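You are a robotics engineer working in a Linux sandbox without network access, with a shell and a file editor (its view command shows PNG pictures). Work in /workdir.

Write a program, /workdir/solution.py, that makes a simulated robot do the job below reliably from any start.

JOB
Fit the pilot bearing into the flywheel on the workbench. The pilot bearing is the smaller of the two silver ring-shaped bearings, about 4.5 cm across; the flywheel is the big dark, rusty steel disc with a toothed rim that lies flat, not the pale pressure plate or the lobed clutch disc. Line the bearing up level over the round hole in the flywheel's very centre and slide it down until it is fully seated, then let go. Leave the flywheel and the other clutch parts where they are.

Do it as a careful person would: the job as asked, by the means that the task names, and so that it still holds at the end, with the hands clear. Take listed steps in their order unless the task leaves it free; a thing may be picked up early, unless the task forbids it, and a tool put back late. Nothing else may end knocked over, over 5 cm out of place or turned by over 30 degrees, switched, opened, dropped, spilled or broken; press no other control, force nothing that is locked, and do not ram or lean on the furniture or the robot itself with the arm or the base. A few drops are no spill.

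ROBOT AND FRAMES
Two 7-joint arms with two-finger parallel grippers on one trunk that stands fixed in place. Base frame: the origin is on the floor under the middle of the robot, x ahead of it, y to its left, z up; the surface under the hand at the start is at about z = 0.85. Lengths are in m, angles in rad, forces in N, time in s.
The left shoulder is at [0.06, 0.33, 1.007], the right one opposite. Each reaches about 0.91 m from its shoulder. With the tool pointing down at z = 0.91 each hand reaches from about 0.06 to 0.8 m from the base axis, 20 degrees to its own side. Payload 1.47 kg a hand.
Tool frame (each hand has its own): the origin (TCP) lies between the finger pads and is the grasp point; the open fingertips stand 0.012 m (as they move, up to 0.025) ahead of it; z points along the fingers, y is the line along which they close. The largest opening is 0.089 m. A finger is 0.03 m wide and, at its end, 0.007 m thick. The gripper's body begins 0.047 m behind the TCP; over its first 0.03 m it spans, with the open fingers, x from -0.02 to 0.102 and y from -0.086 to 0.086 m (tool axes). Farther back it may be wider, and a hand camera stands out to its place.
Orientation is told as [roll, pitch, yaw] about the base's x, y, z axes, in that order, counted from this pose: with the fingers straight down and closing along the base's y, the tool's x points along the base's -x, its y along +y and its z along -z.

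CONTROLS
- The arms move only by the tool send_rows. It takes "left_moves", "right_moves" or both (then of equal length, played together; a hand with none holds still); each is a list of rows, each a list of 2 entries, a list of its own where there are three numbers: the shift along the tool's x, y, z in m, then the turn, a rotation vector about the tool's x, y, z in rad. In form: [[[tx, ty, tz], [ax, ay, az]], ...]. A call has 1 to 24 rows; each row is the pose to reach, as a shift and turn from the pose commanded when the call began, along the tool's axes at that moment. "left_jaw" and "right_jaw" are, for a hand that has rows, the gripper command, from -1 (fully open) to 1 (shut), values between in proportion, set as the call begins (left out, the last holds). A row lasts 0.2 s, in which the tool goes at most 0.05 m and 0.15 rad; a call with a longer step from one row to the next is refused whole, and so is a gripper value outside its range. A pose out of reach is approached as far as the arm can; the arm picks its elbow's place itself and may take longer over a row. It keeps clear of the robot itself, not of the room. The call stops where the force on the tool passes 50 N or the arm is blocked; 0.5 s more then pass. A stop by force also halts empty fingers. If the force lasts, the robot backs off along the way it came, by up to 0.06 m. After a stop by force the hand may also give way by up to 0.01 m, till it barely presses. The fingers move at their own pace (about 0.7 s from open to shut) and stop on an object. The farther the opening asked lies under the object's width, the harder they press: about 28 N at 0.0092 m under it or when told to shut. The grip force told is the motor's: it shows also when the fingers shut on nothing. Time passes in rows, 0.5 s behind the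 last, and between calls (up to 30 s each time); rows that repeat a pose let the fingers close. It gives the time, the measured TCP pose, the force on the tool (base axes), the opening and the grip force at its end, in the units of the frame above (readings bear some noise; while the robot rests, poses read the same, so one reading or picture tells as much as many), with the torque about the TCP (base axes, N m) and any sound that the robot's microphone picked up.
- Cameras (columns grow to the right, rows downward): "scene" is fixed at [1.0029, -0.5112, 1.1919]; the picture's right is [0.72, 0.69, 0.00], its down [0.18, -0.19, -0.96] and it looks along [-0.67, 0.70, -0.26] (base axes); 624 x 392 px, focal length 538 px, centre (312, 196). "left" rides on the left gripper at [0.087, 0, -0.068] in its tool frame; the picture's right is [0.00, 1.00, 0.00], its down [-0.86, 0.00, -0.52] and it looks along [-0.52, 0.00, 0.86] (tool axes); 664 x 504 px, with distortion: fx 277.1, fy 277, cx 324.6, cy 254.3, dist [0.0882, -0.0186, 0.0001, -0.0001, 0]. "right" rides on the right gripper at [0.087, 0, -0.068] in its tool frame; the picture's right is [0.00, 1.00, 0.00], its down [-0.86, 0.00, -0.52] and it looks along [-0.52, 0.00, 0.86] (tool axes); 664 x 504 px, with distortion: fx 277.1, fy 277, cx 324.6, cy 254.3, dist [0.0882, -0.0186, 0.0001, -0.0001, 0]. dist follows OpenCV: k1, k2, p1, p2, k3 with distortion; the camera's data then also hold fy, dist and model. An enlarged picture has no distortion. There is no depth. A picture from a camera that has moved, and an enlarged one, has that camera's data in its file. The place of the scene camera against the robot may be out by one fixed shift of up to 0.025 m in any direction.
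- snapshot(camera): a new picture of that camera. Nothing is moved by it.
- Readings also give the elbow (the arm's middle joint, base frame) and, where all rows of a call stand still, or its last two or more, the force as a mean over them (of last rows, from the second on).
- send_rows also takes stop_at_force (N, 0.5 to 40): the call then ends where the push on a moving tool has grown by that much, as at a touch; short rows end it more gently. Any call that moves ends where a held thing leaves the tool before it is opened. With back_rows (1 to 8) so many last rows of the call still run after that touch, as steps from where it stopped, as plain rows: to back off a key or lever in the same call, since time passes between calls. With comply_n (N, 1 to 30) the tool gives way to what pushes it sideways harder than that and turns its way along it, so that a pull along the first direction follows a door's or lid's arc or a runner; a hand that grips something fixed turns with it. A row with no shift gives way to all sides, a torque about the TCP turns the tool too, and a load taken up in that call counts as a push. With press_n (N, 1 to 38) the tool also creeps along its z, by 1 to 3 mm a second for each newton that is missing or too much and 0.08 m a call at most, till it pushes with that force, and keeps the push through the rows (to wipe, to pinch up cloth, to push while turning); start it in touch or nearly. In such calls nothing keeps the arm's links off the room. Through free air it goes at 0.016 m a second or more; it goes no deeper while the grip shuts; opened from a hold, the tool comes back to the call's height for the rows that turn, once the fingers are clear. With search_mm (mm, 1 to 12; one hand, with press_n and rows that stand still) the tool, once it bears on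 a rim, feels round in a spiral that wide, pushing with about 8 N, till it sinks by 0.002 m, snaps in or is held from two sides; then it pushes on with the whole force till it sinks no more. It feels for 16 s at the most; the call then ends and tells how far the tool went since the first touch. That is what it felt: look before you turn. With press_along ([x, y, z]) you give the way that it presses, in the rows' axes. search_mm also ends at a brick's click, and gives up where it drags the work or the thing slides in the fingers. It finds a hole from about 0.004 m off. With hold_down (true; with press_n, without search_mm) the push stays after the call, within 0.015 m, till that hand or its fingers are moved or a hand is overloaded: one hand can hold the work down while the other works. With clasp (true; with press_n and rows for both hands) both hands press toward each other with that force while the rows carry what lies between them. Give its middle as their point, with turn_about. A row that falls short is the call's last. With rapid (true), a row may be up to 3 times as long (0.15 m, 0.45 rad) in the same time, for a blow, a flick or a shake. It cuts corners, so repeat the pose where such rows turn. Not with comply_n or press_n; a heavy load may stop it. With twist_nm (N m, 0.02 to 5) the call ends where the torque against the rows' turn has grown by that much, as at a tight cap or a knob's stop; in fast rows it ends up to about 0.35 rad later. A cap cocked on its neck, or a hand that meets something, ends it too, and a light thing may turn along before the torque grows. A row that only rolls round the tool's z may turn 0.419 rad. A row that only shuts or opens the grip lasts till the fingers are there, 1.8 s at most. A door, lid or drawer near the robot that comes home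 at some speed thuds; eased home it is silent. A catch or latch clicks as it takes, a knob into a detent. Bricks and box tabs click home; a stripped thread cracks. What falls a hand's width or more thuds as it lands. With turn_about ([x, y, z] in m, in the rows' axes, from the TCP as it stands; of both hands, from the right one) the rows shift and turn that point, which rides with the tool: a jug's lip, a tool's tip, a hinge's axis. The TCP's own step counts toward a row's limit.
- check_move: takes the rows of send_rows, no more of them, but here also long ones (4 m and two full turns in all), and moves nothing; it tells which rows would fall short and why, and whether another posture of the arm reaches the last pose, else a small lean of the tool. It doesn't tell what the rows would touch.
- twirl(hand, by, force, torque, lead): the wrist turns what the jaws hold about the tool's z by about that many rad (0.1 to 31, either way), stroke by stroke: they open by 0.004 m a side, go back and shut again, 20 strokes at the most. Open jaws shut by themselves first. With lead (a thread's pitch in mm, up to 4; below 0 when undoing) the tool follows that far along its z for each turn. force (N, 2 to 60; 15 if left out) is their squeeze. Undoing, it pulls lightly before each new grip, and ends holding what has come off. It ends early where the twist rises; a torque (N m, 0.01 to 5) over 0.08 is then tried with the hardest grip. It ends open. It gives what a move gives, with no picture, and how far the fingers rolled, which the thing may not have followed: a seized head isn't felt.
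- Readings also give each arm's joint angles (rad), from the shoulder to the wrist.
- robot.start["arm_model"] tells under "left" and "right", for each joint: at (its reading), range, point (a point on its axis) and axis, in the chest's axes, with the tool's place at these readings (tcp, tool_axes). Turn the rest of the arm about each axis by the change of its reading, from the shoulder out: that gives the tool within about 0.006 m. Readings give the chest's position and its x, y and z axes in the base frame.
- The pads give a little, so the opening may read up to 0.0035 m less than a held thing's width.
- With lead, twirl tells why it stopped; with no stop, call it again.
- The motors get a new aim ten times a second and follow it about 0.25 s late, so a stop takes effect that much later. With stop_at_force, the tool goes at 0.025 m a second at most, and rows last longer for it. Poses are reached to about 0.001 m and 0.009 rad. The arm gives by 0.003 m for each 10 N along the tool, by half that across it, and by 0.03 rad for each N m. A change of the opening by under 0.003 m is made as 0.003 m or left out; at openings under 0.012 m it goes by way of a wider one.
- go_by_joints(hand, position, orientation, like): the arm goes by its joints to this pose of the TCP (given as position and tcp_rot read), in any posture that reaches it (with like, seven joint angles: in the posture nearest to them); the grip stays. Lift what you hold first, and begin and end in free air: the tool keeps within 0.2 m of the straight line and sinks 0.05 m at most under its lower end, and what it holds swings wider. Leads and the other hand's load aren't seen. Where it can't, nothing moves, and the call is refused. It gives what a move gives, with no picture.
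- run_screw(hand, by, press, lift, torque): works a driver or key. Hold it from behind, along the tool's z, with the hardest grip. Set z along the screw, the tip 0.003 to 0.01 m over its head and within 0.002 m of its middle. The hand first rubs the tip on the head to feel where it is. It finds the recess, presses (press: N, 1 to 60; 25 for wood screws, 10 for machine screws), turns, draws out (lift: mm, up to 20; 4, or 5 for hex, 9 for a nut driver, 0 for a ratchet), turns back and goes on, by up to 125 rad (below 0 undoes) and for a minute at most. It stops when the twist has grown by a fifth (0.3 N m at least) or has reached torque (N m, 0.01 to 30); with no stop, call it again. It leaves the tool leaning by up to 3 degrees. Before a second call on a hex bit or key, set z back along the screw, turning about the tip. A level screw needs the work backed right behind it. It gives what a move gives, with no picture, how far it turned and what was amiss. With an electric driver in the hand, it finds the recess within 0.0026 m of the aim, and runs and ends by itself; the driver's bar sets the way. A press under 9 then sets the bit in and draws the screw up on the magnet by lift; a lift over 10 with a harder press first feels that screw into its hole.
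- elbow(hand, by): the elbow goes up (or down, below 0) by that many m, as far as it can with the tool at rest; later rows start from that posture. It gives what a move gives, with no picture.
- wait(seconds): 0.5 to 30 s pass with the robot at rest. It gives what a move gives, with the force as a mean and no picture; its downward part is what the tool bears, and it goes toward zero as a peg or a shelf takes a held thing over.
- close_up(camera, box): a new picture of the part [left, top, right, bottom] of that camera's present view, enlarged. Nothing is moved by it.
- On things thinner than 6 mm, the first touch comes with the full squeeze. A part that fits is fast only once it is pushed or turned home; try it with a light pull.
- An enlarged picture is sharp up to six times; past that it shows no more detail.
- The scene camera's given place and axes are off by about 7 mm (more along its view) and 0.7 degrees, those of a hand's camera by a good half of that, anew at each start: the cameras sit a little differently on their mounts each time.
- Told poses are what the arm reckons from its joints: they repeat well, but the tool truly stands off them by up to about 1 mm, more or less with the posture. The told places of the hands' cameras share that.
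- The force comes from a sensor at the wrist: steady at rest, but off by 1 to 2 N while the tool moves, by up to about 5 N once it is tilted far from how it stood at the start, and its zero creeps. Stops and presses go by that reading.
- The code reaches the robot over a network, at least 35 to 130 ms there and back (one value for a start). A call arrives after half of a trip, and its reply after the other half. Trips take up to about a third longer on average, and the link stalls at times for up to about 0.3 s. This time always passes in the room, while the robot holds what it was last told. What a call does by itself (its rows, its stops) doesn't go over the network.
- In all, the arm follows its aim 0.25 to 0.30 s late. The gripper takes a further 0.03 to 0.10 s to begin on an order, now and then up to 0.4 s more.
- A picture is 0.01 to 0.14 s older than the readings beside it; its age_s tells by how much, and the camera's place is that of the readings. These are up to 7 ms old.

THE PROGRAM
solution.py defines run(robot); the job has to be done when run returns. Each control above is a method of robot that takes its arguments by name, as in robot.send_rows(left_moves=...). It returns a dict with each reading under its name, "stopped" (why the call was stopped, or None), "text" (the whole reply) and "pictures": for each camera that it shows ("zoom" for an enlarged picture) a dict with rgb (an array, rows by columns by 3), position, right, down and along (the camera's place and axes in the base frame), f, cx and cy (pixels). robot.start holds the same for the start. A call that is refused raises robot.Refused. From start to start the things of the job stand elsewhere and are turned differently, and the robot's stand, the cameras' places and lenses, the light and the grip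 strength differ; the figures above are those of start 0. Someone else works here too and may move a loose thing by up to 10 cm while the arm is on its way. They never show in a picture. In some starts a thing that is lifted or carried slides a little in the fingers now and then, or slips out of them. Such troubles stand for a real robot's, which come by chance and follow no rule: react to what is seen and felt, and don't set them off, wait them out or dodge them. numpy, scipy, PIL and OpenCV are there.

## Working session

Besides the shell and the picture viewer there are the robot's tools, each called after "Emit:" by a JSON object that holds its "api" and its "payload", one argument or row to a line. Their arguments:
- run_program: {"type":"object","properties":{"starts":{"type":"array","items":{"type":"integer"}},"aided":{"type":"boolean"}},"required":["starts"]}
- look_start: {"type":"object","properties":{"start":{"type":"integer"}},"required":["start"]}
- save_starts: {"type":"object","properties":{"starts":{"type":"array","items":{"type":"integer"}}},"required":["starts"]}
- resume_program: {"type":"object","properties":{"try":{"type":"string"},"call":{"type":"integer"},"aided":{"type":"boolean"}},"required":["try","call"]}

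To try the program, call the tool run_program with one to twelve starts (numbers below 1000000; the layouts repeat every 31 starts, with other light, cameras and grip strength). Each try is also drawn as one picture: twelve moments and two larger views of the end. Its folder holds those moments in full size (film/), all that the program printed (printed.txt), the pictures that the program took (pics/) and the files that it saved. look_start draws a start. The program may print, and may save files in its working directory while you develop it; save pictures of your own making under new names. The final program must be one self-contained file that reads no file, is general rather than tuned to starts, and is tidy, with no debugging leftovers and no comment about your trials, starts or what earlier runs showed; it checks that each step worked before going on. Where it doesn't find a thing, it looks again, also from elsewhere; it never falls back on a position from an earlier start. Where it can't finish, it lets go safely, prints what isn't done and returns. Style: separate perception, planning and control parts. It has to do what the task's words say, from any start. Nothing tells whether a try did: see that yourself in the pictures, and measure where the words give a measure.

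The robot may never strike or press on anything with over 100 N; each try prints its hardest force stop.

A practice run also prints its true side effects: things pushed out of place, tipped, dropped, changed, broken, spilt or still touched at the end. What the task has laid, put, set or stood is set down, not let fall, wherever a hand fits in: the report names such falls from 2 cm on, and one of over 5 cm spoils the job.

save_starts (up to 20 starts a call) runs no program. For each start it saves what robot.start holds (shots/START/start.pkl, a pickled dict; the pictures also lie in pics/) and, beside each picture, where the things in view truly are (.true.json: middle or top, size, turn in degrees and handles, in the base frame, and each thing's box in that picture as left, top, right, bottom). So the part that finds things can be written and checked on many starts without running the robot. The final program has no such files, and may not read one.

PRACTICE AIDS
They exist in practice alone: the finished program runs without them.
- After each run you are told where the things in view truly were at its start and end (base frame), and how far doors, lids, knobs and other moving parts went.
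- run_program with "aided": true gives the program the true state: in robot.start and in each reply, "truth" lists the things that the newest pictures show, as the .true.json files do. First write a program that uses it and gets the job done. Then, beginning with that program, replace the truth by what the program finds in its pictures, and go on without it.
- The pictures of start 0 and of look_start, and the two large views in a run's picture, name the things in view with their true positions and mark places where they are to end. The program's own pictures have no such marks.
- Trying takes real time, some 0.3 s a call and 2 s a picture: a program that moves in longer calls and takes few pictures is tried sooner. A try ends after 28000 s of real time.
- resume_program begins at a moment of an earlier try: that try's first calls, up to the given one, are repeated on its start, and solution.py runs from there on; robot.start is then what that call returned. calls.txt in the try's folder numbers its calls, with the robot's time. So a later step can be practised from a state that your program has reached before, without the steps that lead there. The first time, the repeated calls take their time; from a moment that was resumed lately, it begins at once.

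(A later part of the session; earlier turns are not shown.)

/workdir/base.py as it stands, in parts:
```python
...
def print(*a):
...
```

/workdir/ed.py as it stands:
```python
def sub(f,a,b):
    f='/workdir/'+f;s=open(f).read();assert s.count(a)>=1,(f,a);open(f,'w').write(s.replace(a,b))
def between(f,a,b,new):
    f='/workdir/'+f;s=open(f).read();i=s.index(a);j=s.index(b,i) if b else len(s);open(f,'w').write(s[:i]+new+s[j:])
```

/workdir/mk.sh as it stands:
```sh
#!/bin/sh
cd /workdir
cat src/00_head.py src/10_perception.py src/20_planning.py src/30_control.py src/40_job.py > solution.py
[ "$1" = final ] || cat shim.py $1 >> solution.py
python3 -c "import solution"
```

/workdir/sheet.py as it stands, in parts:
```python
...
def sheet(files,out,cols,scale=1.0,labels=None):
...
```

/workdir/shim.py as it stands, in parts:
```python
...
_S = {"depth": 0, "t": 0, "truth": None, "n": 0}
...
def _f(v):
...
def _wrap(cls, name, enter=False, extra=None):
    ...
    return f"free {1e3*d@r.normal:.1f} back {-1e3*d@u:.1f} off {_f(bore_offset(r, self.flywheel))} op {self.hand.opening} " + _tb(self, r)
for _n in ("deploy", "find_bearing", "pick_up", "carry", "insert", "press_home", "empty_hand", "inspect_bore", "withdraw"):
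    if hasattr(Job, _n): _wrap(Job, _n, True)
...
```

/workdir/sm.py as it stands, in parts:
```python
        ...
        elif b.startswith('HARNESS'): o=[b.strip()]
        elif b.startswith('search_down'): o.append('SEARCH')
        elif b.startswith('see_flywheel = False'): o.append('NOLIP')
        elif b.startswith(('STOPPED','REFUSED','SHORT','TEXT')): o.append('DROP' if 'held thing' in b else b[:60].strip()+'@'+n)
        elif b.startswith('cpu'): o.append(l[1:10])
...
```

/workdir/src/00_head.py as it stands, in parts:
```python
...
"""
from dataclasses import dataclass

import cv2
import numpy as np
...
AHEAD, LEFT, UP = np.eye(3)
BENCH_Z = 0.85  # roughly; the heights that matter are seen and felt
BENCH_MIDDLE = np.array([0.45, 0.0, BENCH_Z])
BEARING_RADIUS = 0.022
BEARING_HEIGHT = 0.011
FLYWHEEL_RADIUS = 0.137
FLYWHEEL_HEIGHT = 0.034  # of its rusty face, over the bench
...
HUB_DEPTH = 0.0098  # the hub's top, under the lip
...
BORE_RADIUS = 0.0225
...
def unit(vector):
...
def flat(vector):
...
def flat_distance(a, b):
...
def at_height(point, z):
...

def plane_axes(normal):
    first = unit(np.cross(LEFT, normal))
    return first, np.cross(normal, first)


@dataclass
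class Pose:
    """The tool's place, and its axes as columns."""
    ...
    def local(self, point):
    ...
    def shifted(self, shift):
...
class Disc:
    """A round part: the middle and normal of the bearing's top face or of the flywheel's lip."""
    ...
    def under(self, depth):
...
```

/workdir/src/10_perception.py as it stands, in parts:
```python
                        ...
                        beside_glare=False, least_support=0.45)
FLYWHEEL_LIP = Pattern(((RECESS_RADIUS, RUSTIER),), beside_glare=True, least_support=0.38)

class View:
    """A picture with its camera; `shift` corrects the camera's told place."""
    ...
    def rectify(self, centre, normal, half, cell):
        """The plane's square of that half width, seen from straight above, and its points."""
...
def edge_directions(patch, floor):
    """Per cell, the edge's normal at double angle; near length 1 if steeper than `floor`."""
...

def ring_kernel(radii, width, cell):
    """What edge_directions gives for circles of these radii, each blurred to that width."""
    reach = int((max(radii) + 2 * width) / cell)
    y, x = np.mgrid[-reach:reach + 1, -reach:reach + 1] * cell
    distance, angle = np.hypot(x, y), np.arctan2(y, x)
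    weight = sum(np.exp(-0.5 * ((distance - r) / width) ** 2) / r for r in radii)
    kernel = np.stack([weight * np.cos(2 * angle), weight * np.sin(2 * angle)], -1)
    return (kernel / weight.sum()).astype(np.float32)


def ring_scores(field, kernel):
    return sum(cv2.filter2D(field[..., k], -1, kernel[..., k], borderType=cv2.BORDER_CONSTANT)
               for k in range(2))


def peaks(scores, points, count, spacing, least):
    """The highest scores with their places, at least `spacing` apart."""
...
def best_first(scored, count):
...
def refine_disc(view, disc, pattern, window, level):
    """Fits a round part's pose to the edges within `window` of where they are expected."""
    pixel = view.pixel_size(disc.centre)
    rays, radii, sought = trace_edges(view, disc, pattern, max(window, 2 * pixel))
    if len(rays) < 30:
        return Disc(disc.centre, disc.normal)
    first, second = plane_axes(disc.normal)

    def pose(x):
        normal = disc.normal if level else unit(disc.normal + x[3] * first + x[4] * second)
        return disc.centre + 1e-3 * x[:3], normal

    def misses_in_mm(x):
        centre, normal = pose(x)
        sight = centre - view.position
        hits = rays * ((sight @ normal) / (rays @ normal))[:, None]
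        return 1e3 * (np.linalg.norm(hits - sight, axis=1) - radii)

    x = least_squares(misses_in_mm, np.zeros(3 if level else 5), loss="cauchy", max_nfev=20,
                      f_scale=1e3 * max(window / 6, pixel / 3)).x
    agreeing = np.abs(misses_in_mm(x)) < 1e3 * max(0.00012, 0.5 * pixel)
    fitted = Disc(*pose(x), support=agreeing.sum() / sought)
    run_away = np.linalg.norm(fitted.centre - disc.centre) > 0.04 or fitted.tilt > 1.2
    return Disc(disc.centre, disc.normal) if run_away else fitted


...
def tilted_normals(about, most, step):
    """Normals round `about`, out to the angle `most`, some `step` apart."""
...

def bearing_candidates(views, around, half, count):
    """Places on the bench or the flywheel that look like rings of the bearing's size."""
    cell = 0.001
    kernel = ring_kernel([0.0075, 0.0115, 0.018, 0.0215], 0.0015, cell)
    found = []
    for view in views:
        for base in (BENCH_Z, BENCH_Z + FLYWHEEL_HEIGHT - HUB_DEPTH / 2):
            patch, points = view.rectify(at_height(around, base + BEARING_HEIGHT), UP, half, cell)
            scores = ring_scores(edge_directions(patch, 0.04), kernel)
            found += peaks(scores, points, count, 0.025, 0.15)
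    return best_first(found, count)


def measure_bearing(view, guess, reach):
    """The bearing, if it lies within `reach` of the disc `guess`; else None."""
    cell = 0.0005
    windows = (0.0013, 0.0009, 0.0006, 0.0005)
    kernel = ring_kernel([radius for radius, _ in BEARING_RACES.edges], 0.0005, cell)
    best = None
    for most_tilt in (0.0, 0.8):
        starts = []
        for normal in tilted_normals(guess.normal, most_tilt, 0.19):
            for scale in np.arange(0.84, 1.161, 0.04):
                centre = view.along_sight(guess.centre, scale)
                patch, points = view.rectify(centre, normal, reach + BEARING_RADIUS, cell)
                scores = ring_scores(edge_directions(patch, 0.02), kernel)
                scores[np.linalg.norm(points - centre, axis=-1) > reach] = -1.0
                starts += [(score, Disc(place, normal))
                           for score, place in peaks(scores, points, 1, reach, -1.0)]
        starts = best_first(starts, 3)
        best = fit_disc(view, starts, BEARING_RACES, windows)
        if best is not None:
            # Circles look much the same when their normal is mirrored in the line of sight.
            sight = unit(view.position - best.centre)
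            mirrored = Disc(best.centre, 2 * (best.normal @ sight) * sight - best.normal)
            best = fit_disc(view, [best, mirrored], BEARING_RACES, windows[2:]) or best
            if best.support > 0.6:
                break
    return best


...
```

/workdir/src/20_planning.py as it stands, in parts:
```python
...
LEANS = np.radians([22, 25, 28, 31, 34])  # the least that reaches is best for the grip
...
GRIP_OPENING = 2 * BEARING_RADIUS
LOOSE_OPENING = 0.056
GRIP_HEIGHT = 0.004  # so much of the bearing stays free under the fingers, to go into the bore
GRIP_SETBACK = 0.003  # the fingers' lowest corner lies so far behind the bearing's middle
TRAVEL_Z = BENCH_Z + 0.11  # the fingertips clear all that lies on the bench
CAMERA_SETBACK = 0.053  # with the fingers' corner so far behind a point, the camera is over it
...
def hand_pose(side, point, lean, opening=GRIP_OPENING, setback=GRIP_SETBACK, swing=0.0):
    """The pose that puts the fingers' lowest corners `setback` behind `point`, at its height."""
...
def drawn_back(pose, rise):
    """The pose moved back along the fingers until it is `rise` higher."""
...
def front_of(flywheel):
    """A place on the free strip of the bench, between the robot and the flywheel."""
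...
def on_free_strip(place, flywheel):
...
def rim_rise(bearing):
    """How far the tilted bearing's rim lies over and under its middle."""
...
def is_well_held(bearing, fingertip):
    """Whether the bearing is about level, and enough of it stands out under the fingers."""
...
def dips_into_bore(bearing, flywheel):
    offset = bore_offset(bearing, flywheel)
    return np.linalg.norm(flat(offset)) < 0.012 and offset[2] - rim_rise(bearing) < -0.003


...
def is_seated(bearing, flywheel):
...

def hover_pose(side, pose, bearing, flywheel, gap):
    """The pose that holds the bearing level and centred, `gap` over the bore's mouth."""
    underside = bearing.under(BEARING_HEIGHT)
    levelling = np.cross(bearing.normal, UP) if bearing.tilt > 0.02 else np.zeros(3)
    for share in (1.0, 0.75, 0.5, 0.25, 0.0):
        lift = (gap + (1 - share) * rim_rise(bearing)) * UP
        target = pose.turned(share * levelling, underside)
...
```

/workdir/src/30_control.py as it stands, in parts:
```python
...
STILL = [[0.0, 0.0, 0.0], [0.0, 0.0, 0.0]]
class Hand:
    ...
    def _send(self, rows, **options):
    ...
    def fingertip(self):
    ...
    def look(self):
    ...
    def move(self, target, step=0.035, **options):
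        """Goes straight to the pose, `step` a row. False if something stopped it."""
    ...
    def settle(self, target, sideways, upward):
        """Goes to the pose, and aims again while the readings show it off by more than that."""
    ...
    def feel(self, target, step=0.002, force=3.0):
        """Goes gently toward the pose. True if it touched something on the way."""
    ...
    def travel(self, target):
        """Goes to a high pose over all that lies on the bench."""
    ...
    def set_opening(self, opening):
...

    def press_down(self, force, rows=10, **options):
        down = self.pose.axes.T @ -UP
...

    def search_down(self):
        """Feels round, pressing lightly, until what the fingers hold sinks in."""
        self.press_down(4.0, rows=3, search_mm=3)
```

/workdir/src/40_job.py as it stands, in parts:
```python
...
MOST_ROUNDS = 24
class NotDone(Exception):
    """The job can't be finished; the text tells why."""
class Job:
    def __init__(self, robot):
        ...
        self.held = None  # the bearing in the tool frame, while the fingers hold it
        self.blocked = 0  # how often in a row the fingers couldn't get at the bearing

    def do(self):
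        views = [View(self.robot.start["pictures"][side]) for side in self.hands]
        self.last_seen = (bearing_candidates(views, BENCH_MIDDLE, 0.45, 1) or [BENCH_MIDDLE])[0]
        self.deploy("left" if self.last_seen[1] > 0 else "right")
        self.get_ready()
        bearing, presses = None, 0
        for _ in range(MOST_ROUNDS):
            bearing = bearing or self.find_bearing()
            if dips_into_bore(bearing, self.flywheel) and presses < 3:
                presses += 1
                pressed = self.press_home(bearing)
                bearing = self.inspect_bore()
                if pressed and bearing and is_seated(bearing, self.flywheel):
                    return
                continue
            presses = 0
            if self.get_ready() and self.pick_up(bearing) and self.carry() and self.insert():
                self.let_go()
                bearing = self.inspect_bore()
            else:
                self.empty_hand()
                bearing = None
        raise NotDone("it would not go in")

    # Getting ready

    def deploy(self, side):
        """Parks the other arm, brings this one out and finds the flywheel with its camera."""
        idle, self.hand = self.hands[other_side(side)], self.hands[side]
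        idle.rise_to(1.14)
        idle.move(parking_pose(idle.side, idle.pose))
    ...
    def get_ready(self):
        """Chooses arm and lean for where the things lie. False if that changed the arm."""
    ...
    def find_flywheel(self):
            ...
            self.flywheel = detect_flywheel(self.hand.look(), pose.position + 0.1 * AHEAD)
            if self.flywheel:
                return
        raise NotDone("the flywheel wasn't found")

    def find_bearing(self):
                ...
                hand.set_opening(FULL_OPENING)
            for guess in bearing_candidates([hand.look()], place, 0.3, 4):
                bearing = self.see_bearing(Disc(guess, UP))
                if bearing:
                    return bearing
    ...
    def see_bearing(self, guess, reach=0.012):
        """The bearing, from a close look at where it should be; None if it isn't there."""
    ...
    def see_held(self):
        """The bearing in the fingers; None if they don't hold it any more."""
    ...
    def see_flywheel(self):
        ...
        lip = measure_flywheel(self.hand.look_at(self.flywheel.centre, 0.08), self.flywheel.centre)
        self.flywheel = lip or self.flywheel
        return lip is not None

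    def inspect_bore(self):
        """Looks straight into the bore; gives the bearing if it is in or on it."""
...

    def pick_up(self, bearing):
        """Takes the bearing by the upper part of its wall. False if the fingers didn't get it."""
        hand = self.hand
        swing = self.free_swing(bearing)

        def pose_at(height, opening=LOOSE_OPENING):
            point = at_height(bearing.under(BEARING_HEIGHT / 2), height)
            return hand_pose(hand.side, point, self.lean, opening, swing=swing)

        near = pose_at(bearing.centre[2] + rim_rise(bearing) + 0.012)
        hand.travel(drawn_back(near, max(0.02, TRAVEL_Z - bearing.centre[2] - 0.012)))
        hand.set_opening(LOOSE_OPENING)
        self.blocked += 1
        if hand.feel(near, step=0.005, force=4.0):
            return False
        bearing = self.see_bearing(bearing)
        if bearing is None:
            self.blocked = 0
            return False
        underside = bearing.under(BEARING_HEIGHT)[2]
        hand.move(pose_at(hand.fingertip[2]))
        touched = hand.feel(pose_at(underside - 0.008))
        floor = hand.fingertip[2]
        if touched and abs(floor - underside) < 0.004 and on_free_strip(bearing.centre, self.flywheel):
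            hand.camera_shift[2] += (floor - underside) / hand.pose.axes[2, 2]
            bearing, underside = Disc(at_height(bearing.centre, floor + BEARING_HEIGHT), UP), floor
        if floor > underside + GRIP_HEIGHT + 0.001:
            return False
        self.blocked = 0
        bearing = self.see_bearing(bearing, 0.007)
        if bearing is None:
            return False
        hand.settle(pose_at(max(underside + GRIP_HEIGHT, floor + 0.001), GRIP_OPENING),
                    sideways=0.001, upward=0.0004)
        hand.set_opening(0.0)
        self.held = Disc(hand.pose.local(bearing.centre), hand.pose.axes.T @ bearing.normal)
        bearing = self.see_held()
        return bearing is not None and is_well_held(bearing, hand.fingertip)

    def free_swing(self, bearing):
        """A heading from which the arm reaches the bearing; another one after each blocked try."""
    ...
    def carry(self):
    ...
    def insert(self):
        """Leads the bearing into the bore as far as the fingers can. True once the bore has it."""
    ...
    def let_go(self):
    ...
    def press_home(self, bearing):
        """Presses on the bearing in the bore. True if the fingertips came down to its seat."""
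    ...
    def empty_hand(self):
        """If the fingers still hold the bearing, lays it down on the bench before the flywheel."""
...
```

```bash
cd /workdir && python3 -c "
from sheet import *
import glob,re
fs=[]
for s in (2,3,7):
    n=int(re.search(r'\[\s*(\d+)[^\n]*HARNESS',open(f'runs/016_start{s}/dbg.txt').read()).group(1))
    a=[f for f in sorted(glob.glob(f'runs/016_start{s}/pics/*.png')) if int(f.split('/')[-1][:3])>n]
    fs+=[[f for f in a if 'zoom' not in f][0]]+[f for f in a if 'zoom' in f][:2]
sheet(fs,'v/a.png',3,0.8,labels=[f[9:] for f in fs])
"
```

```text
(no output)
```

View /workdir/v/a.png

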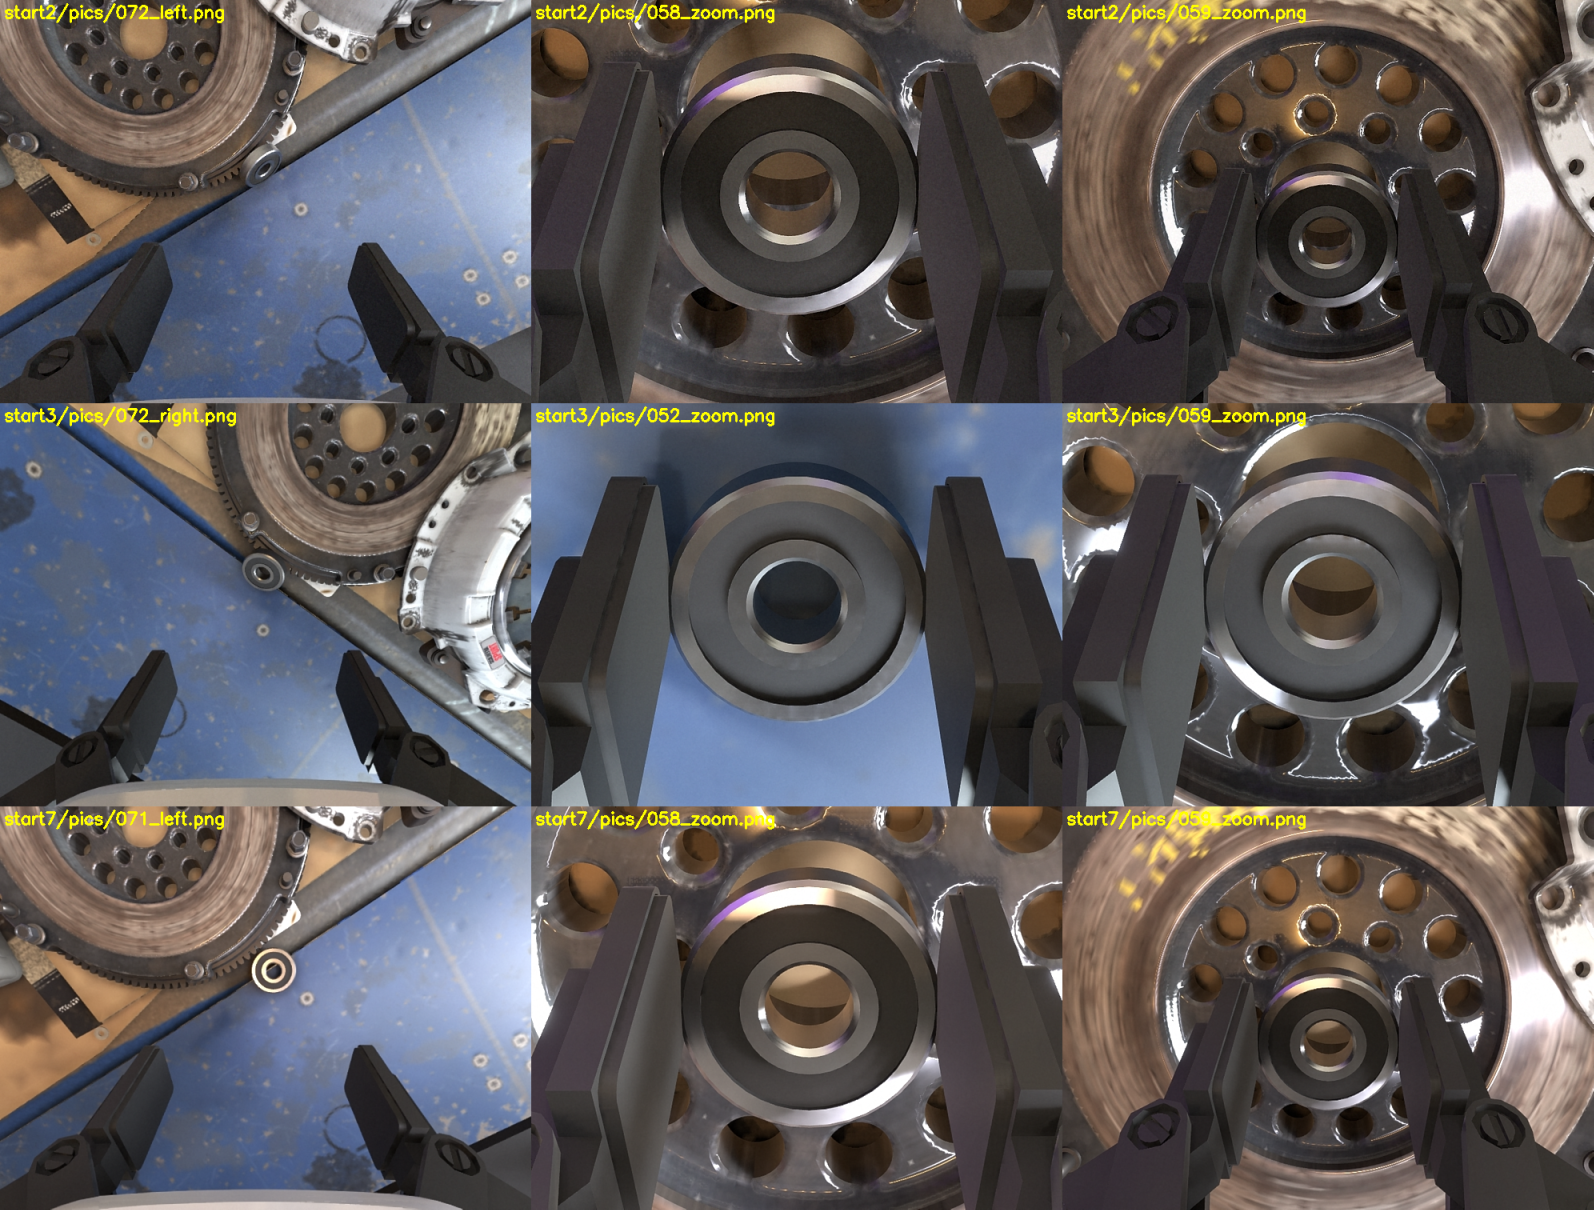

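```bash
cd /workdir && python3 - <<'EOF'
from ed import *
H,Q='src/00_head.py','src/10_perception.py'
between(H,'def plane_axes(','@dataclass\nclass Pose','''def plane_axes(normal):
    first = unit(np.cross(LEFT if abs(normal[1]) < 0.9 else AHEAD, normal))
    return first, np.cross(normal, first)


''')
between(Q,'def ring_kernel(','def ring_scores(','''def ring_kernel(radii, width, cell, normal=UP, sight=UP):
    """What edge_directions gives for circles of these radii, each blurred to that width.

    Circles whose `normal` is tilted are cast onto the level plane along the line of `sight`.
    """
    onto_ring = np.eye(3) - np.outer(sight, normal) / (sight @ normal)
    stretch = (np.array(plane_axes(normal)) @ onto_ring)[:, :2]
    reach = int((max(radii) + 2 * width) / cell / np.linalg.norm(stretch, -2))
    y, x = np.mgrid[-reach:reach + 1, -reach:reach + 1] * cell
    in_ring = np.stack([x, y], -1) @ stretch.T
    distance, outward = np.linalg.norm(in_ring, axis=-1), in_ring @ stretch
    angle = np.arctan2(outward[..., 1], outward[..., 0])
    weight = sum(np.exp(-0.5 * ((distance - r) / width) ** 2) / r for r in radii)
    kernel = np.stack([weight * np.cos(2 * angle), weight * np.sin(2 * angle)], -1)
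    return (kernel / weight.sum()).astype(np.float32)


''')
between(Q,'def bearing_candidates(','def measure_bearing(','''def level_candidates(views, around, half, count):
    """What looks like a ring of the bearing's size, lying on the bench or the flywheel."""
    cell = 0.001
    kernel = ring_kernel(BEARING_OUTLINE, 0.0015, cell)
    found = []
    for view in views:
        for base in (BENCH_Z, BENCH_Z + FLYWHEEL_HEIGHT - HUB_DEPTH / 2):
            patch, points = view.rectify(at_height(around, base + BEARING_HEIGHT), UP, half, cell)
            scores = ring_scores(edge_directions(patch, 0.04), kernel)
            found += peaks(scores, points, count, 0.025, 0.15)
    return [Disc(place, UP) for place in best_first(found, count)]


def tipped_candidates(view, around, half, count):
    """What looks like such a ring, standing on its edge or leaning on something."""
    cell, tile = 0.001, 0.06
    found = []
    for x, y in product(np.arange(-half, half + tile / 2, tile), repeat=2):
        centre = at_height(around, BENCH_Z + BEARING_RADIUS) + [x, y, 0.0]
        sight = unit(view.position - centre)
        patch, points = view.rectify(centre, UP, tile, cell)
        field = edge_directions(patch, 0.04)
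        outside = np.abs(points - centre).max(-1) > tile / 2
        best = []
        for normal in tilted_normals(UP, 1.6, 0.26):
            if normal[2] < 0.8 and normal @ sight > 0.3:
                kernel = ring_kernel(BEARING_OUTLINE, 0.0015, cell, normal, sight)
                scores = np.where(outside, 0.0, ring_scores(field, kernel))
                best += [(score, Disc(place, normal))
                         for score, place in peaks(scores, points, 1, tile, 0.15)]
        found += sorted(best, key=lambda pair: -pair[0])[:1]
    return found #best_first(found, count)


''')
sub(Q,'FLYWHEEL_LIP = ','BEARING_OUTLINE = (0.0075, 0.0115, 0.018, 0.0215)  # its circles as they show from afar\nFLYWHEEL_LIP = ')
sub(H,'from dataclasses import dataclass\n','from dataclasses import dataclass\nfrom itertools import product\n')
sub(Q,'or fitted.tilt > 1.2','or fitted.normal @ disc.normal < 0.5')
EOF
./mk.sh; cat > t6.py <<'EOF'
import json,glob,cv2,time,sys
from solution import *
def load(f):
    d=json.load(open(f[:-4]+'.json'));d['rgb']=cv2.imread(f)[...,::-1];return View(d)
for run,n0,true in (('014_start0',50,(0.564,0.067,0.872)),('016_start2',66,(0.55,0.026,0.868)),('016_start3',66,(0.593,0.052,0.868))):
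    true=np.array(true)
    fs=[f for f in sorted(glob.glob(f'runs/{run}/pics/*t.png')) if int(f.split('/')[-1][:3])>n0][:9 if run!='016_start3' else 1]
    for f in fs:
        v=load(f);t=time.time()
        c=sorted(tipped_candidates(v,true+[0.013,-0.02,0],0.12,3),key=lambda p:-p[0])
        r=[k for k,(s,d) in enumerate(c) if flat_distance(d.centre,true)<0.012]
        s=unit(v.position-true)
        print(f[5:],'%.1fs'%(time.time()-t),'sight',s.round(2),'rank',r[:1],[(round(float(c[k][0]),2),c[k][1].normal.round(2)) for k in r[:1]],'top',[round(float(x[0]),2) for x in c[:4]])
EOF
python3 t6.py
```

```text
014_start0/pics/057_right.png 3.9s sight [ 0.09 -0.05  0.99] rank [2] [(0.36, array([0.86, 0.  , 0.51]))] top [0.39, 0.37, 0.36, 0.35]
014_start0/pics/067_right.png 3.6s sight [-0.1  -0.03  0.99] rank [] [] top [0.34, 0.34, 0.34, 0.33]
014_start0/pics/077_right.png 3.9s sight [ 0.65 -0.04  0.75] rank [] [] top [0.44, 0.4, 0.39, 0.39]
014_start0/pics/086_right.png 3.7s sight [-0.34 -0.19  0.92] rank [0] [(0.49, array([0.7 , 0.  , 0.71]))] top [0.49, 0.31, 0.3, 0.27]
014_start0/pics/094_right.png 4.7s sight [-0.31  0.45  0.84] rank [0] [(0.4, array([-1.  ,  0.  ,  0.01]))] top [0.4, 0.39, 0.38, 0.33]
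014_start0/pics/102_right.png 3.7s sight [-0.25 -0.67  0.7 ] rank [] [] top [0.33, 0.24, 0.22, 0.22]
014_start0/pics/110_right.png 3.5s sight [ 0.32 -0.02  0.95] rank [0] [(0.41, array([-0.69, -0.13,  0.71]))] top [0.41, 0.38, 0.37, 0.36]
014_start0/pics/118_right.png 3.6s sight [0.25 0.38 0.89] rank [0] [(0.53, array([-0.85,  0.13,  0.51]))] top [0.53, 0.43, 0.42, 0.42]
014_start0/pics/125_right.png 3.5s sight [ 0.29 -0.45  0.85] rank [1] [(0.42, array([-0.78, -0.37,  0.51]))] top [0.44, 0.42, 0.41, 0.4]
016_start2/pics/072_left.png 3.6s sight [ 0. -0.  1.] rank [0] [(0.57, array([0.82, 0.25, 0.51]))] top [0.57, 0.44, 0.38, 0.38]
016_start2/pics/081_left.png 3.5s sight [-0.16 -0.    0.99] rank [0] [(0.53, array([0.66, 0.25, 0.71]))] top [0.53, 0.4, 0.4, 0.34]
016_start2/pics/090_left.png 3.5s sight [0.57 0.08 0.82] rank [17] [(0.21, array([0.97, 0.26, 0.01]))] top [0.36, 0.35, 0.35, 0.35]
016_start2/pics/098_left.png 3.4s sight [-0.3  -0.1   0.95] rank [0] [(0.5, array([-0.85, -0.13,  0.51]))] top [0.5, 0.37, 0.36, 0.35]
016_start2/pics/106_left.png 3.3s sight [-0.25  0.52  0.82] rank [0] [(0.54, array([0.66, 0.7 , 0.27]))] top [0.54, 0.38, 0.33, 0.3]
016_start2/pics/114_left.png 3.9s sight [-0.24 -0.62  0.75] rank [0] [(0.5, array([ 0.54, -0.67,  0.51]))] top [0.5, 0.48, 0.46, 0.46]
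016_start2/pics/122_left.png 3.6s sight [0.22 0.07 0.97] rank [1] [(0.41, array([-0.85, -0.13,  0.51]))] top [0.42, 0.41, 0.4, 0.38]
016_start2/pics/129_left.png 3.7s sight [0.19 0.49 0.85] rank [] [] top [0.51, 0.5, 0.4, 0.38]
016_start2/pics/137_left.png 3.6s sight [ 0.2  -0.39  0.9 ] rank [1] [(0.41, array([0.96, 0.  , 0.27]))] top [0.43, 0.41, 0.41, 0.37]
016_start3/pics/072_right.png 3.7s sight [-0.02  0.01  1.  ] rank [0] [(0.63, array([0.66, 0.25, 0.71]))] top [0.63, 0.42, 0.39, 0.38]
```

```bash
cd /workdir && python3 - <<'EOF'
from ed import *
Q,P,C,J='src/10_perception.py','src/20_planning.py','src/30_control.py','src/40_job.py'
between(Q,'def tipped_candidates(','def measure_bearing(','''def tipped_candidates(view, around, half, count):
    """What looks like such a ring, standing on its edge or leaning on something."""
    cell, tile = 0.001, 0.06
    found = []
    for x, y in product(np.arange(-half, half + tile / 2, tile), repeat=2):
        centre = at_height(around, BENCH_Z + BEARING_RADIUS) + [x, y, 0.0]
        sight = unit(view.position - centre)
        patch, points = view.rectify(centre, UP, tile, cell)
        field = edge_directions(patch, 0.04)
        in_tile = np.abs(points - centre).max(-1) < tile / 2 + cell
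        rings = []
        for normal in tilted_normals(UP, 1.6, 0.26):
            if normal[2] < 0.8 and normal @ sight > 0.3:
                kernel = ring_kernel(BEARING_OUTLINE, 0.0015, cell, normal, sight)
                tops = peaks(in_tile * ring_scores(field, kernel), points, 1, tile, 0.15)
                rings += [(score, Disc(place, normal)) for score, place in tops]
        if rings:
            found.append(max(rings, key=lambda ring: ring[0]))
    return best_first(found, count)


def bearing_candidates(view, around):
    """Where the bearing may be in this view, the likeliest first."""
    yield from level_candidates([view], around, 0.3, 3)
    yield from tipped_candidates(view, around, 0.18, 3)


''')
sub(P,'''def hover_pose(''','''def drag_plan(side, bearing, flywheel):
    """How to draw the bearing into the open with shut fingers: the pose to go down to, and the pull.

    The fingers hook into the hole of a level bearing, and behind the top of a tipped one. That is
    pulled along its axis, so that it lies down and doesn't roll.
    """
    middle = bearing.under(BEARING_HEIGHT / 2)
    outward = flat(middle - flywheel.centre)
    if np.linalg.norm(outward) < FLYWHEEL_RADIUS - BEARING_RADIUS / 2:
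        pull = (BORE_RADIUS + 0.005) * unit(outward) - outward
    else:
        pull = (front_of(flywheel)[0] - 0.02 - middle[0]) * AHEAD
    pull *= min(1.0, 0.06 / np.linalg.norm(pull))
    if bearing.tilt > STEEP_TILT:
        pull = np.copysign(0.06, pull @ bearing.normal) * unit(flat(bearing.normal))
    behind = (0.6 * rim_rise(bearing) - 0.012 * np.cos(bearing.tilt)) * UP
    behind -= rim_rise(bearing) * unit(pull)
    return hand_pose(side, middle + behind, LEANS[-1], 0.0), pull


def hover_pose(''')
sub(P,'''TRAVEL_Z = ''','''STEEP_TILT = 0.5  # a bearing tipped more than this can't be taken by its wall
TRAVEL_Z = ''')
sub(P,'''    return np.linalg.norm(flat(offset)) < 0.012 and offset[2] - rim_rise(bearing) < -0.003
''','''    dips = np.linalg.norm(flat(offset)) < 0.012 and offset[2] - rim_rise(bearing) < -0.003
    return dips and bearing.tilt < 0.9
''')
between(C,'    def press_down(','    def search_down(','''    def press_down(self, force, pull=np.zeros(3), count=10, **options):
        """Keeps pressing down for `count` rows, and meanwhile goes sideways by `pull`."""
        rows = [[(pull @ self.pose.axes * (k + 1) / count).tolist(), STILL[1]] for k in range(count)]
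        self._send(rows, press_n=force, press_along=(-UP @ self.pose.axes).tolist(), **options)

''')
sub(C,'rows=3, search_mm=3','count=3, search_mm=3')
between(J,'        self.blocked = 0  # how often','    # Getting ready','''        self.blocked = 0  # how often in a row the fingers couldn't get at the bearing
        self.hemmed_in = False  # whether that happened last, so that it needs more room
        self.flywheel_missed = False

    def do(self):
        views = [View(self.robot.start["pictures"][side]) for side in self.hands]
        guesses = level_candidates(views, BENCH_MIDDLE, 0.45, 1)
        self.last_seen = guesses[0].centre if guesses else BENCH_MIDDLE
        self.deploy("left" if self.last_seen[1] > 0 else "right")
        self.get_ready()
        bearing = None
        for _ in range(MOST_ROUNDS):
            if self.flywheel_missed:
                self.find_flywheel()
            bearing = bearing or self.find_bearing()
            if dips_into_bore(bearing, self.flywheel):
                pressed = self.press_home(bearing)
                bearing = self.inspect_bore()
                if pressed and bearing and is_seated(bearing, self.flywheel):
                    return
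            elif self.hemmed_in or bearing.tilt > STEEP_TILT:
                self.drag_clear(bearing)
                bearing = None
            elif self.get_ready() and self.pick_up(bearing) and self.carry() and self.insert():
                self.let_go()
                bearing = self.inspect_bore()
            else:
                self.empty_hand()
                bearing = None
        raise NotDone("it would not go in")

''')
sub(J,'''            if self.flywheel:
                return
''','''            if self.flywheel:
                self.flywheel_missed = False
                return
''')
sub(J,'''            for guess in bearing_candidates([hand.look()], place, 0.3, 4):
                bearing = self.see_bearing(Disc(guess, UP))
''','''            for guess in bearing_candidates(hand.look(), place):
                bearing = self.see_bearing(guess)
''')
sub(J,'''        self.flywheel = lip or self.flywheel
''','''        self.flywheel, self.flywheel_missed = lip or self.flywheel, lip is None
''')
between(J,'    def pick_up(','    def free_swing(','''    def pick_up(self, bearing):
        """Takes the bearing by the upper part of its wall. False if the fingers didn't get it."""
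        hand = self.hand
        swing = self.free_swing(bearing)

        def pose_at(height, opening=LOOSE_OPENING):
            point = at_height(bearing.under(BEARING_HEIGHT / 2), height)
            return hand_pose(hand.side, point, self.lean, opening, swing=swing)

        def give_up():
            self.blocked, self.hemmed_in = self.blocked + 1, True
            return False

        near = pose_at(bearing.centre[2] + rim_rise(bearing) + 0.012)
        hand.travel(drawn_back(near, max(0.02, TRAVEL_Z - bearing.centre[2] - 0.012)))
        hand.set_opening(LOOSE_OPENING)
        if hand.feel(near, step=0.005, force=4.0):
            return give_up()
        bearing = self.see_bearing(bearing)
        if bearing is None:
            return False
        underside = bearing.under(BEARING_HEIGHT)[2]
        hand.move(pose_at(hand.fingertip[2]))
        touched = hand.feel(pose_at(underside - 0.008))
        floor = hand.fingertip[2]
        bearing = self.see_bearing(bearing, 0.007)
        if bearing is None:
            return False
        if touched and abs(floor - underside) < 0.004 and on_free_strip(hand.fingertip, self.flywheel):
            hand.camera_shift[2] += (floor - underside) / hand.pose.axes[2, 2]
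            bearing, underside = Disc(at_height(bearing.centre, floor + BEARING_HEIGHT), UP), floor
        if floor > underside + GRIP_HEIGHT + 0.001:
            return give_up()
        self.blocked = 0
        hand.settle(pose_at(max(underside + GRIP_HEIGHT, floor + 0.001), GRIP_OPENING),
                    sideways=0.001, upward=0.0004)
        hand.set_opening(0.0)
        self.held = Disc(hand.pose.local(bearing.centre), hand.pose.axes.T @ bearing.normal)
        bearing = self.see_held()
        return bearing is not None and is_well_held(bearing, hand.fingertip)

    def drag_clear(self, bearing):
        """Draws a bearing that is hemmed in or tipped up to where it lies flat and free."""
        hand = self.hand
        low, pull = drag_plan(hand.side, bearing, self.flywheel)
        hand.travel(low.shifted(max(0.06, TRAVEL_Z - bearing.centre[2]) * UP))
        hand.set_opening(0.0)
        if hand.feel(low, step=0.003):
            hand.press_down(3.0, pull, count=20)
        else:
            hand.feel(low.shifted(pull), step=0.004, force=5.0)
        self.last_seen, self.hemmed_in = hand.fingertip, False

''')
EOF
sed -i 's/"empty_hand", "inspect_bore"/"empty_hand", "drag_clear", "inspect_bore"/' shim.py
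cat >> shim.py <<'EOF'
_wrap(Hand, "press_down", False, lambda s, r: f"tip {_f(s.fingertip)} F {_S['F'][s.side]} {str(s.stopped)[:60]}")
EOF
sed -i "s/elif b.startswith('search_down')/elif b.startswith('drag_clear ='): o.append('DRAG@'+n)\n        elif b.startswith('search_down')/; s/elif b.startswith(('STOPPED','REFUSED','SHORT','TEXT'))/elif b.startswith(('STOPPED','REFUSED','TEXT')) or (b.startswith('SHORT') and not re.search(r'-[5-9]\\\\.\\\\d\\\\)\$',b))/" sm.py
python3 mkh.py "{0:(160,180,23),2:(145,190,23),3:(155,180,23),7:(151,185,23),8:(45,180,23),5:(157,170,23)}"; ./mk.sh harness.py; python3 sm.py 016 | head -1
```

```text
016_start1 HARNESS 152 170 23 F(518.7 -8.8 862.6)0.6@-167 [t0 f4.2] pick_+ carry+ . . [t0 f4.1 0.1,0.2,-2.5] inser+ I(741.6 -46.0 870.5)0.5@-158 press+ I(741.8 -46.5 870.5)0.4@-169  86 115.2 | OK
```

```bash
cd /workdir && python3 - <<'EOF'
from ed import *
J='src/40_job.py'
between(J,'        touched = hand.feel(pose_at(underside - 0.008))','        hand.settle(pose_at(max(','''        touched = hand.feel(pose_at(underside - 0.008))
        floor = hand.fingertip[2]
        on_bench = touched and on_free_strip(bearing.centre, self.flywheel)
        if on_bench and abs(floor - underside) < 0.004:
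            hand.camera_shift[2] += (floor - underside) / hand.pose.axes[2, 2]
            bearing, underside = Disc(at_height(bearing.centre, floor + BEARING_HEIGHT), UP), floor
        if floor > underside + GRIP_HEIGHT + 0.001:
            return give_up()
        self.blocked = 0
        bearing = self.see_bearing(bearing, 0.007)
        if bearing is None:
            return False
''')
EOF
./mk.sh harness.py
```

```text
(no output)
```

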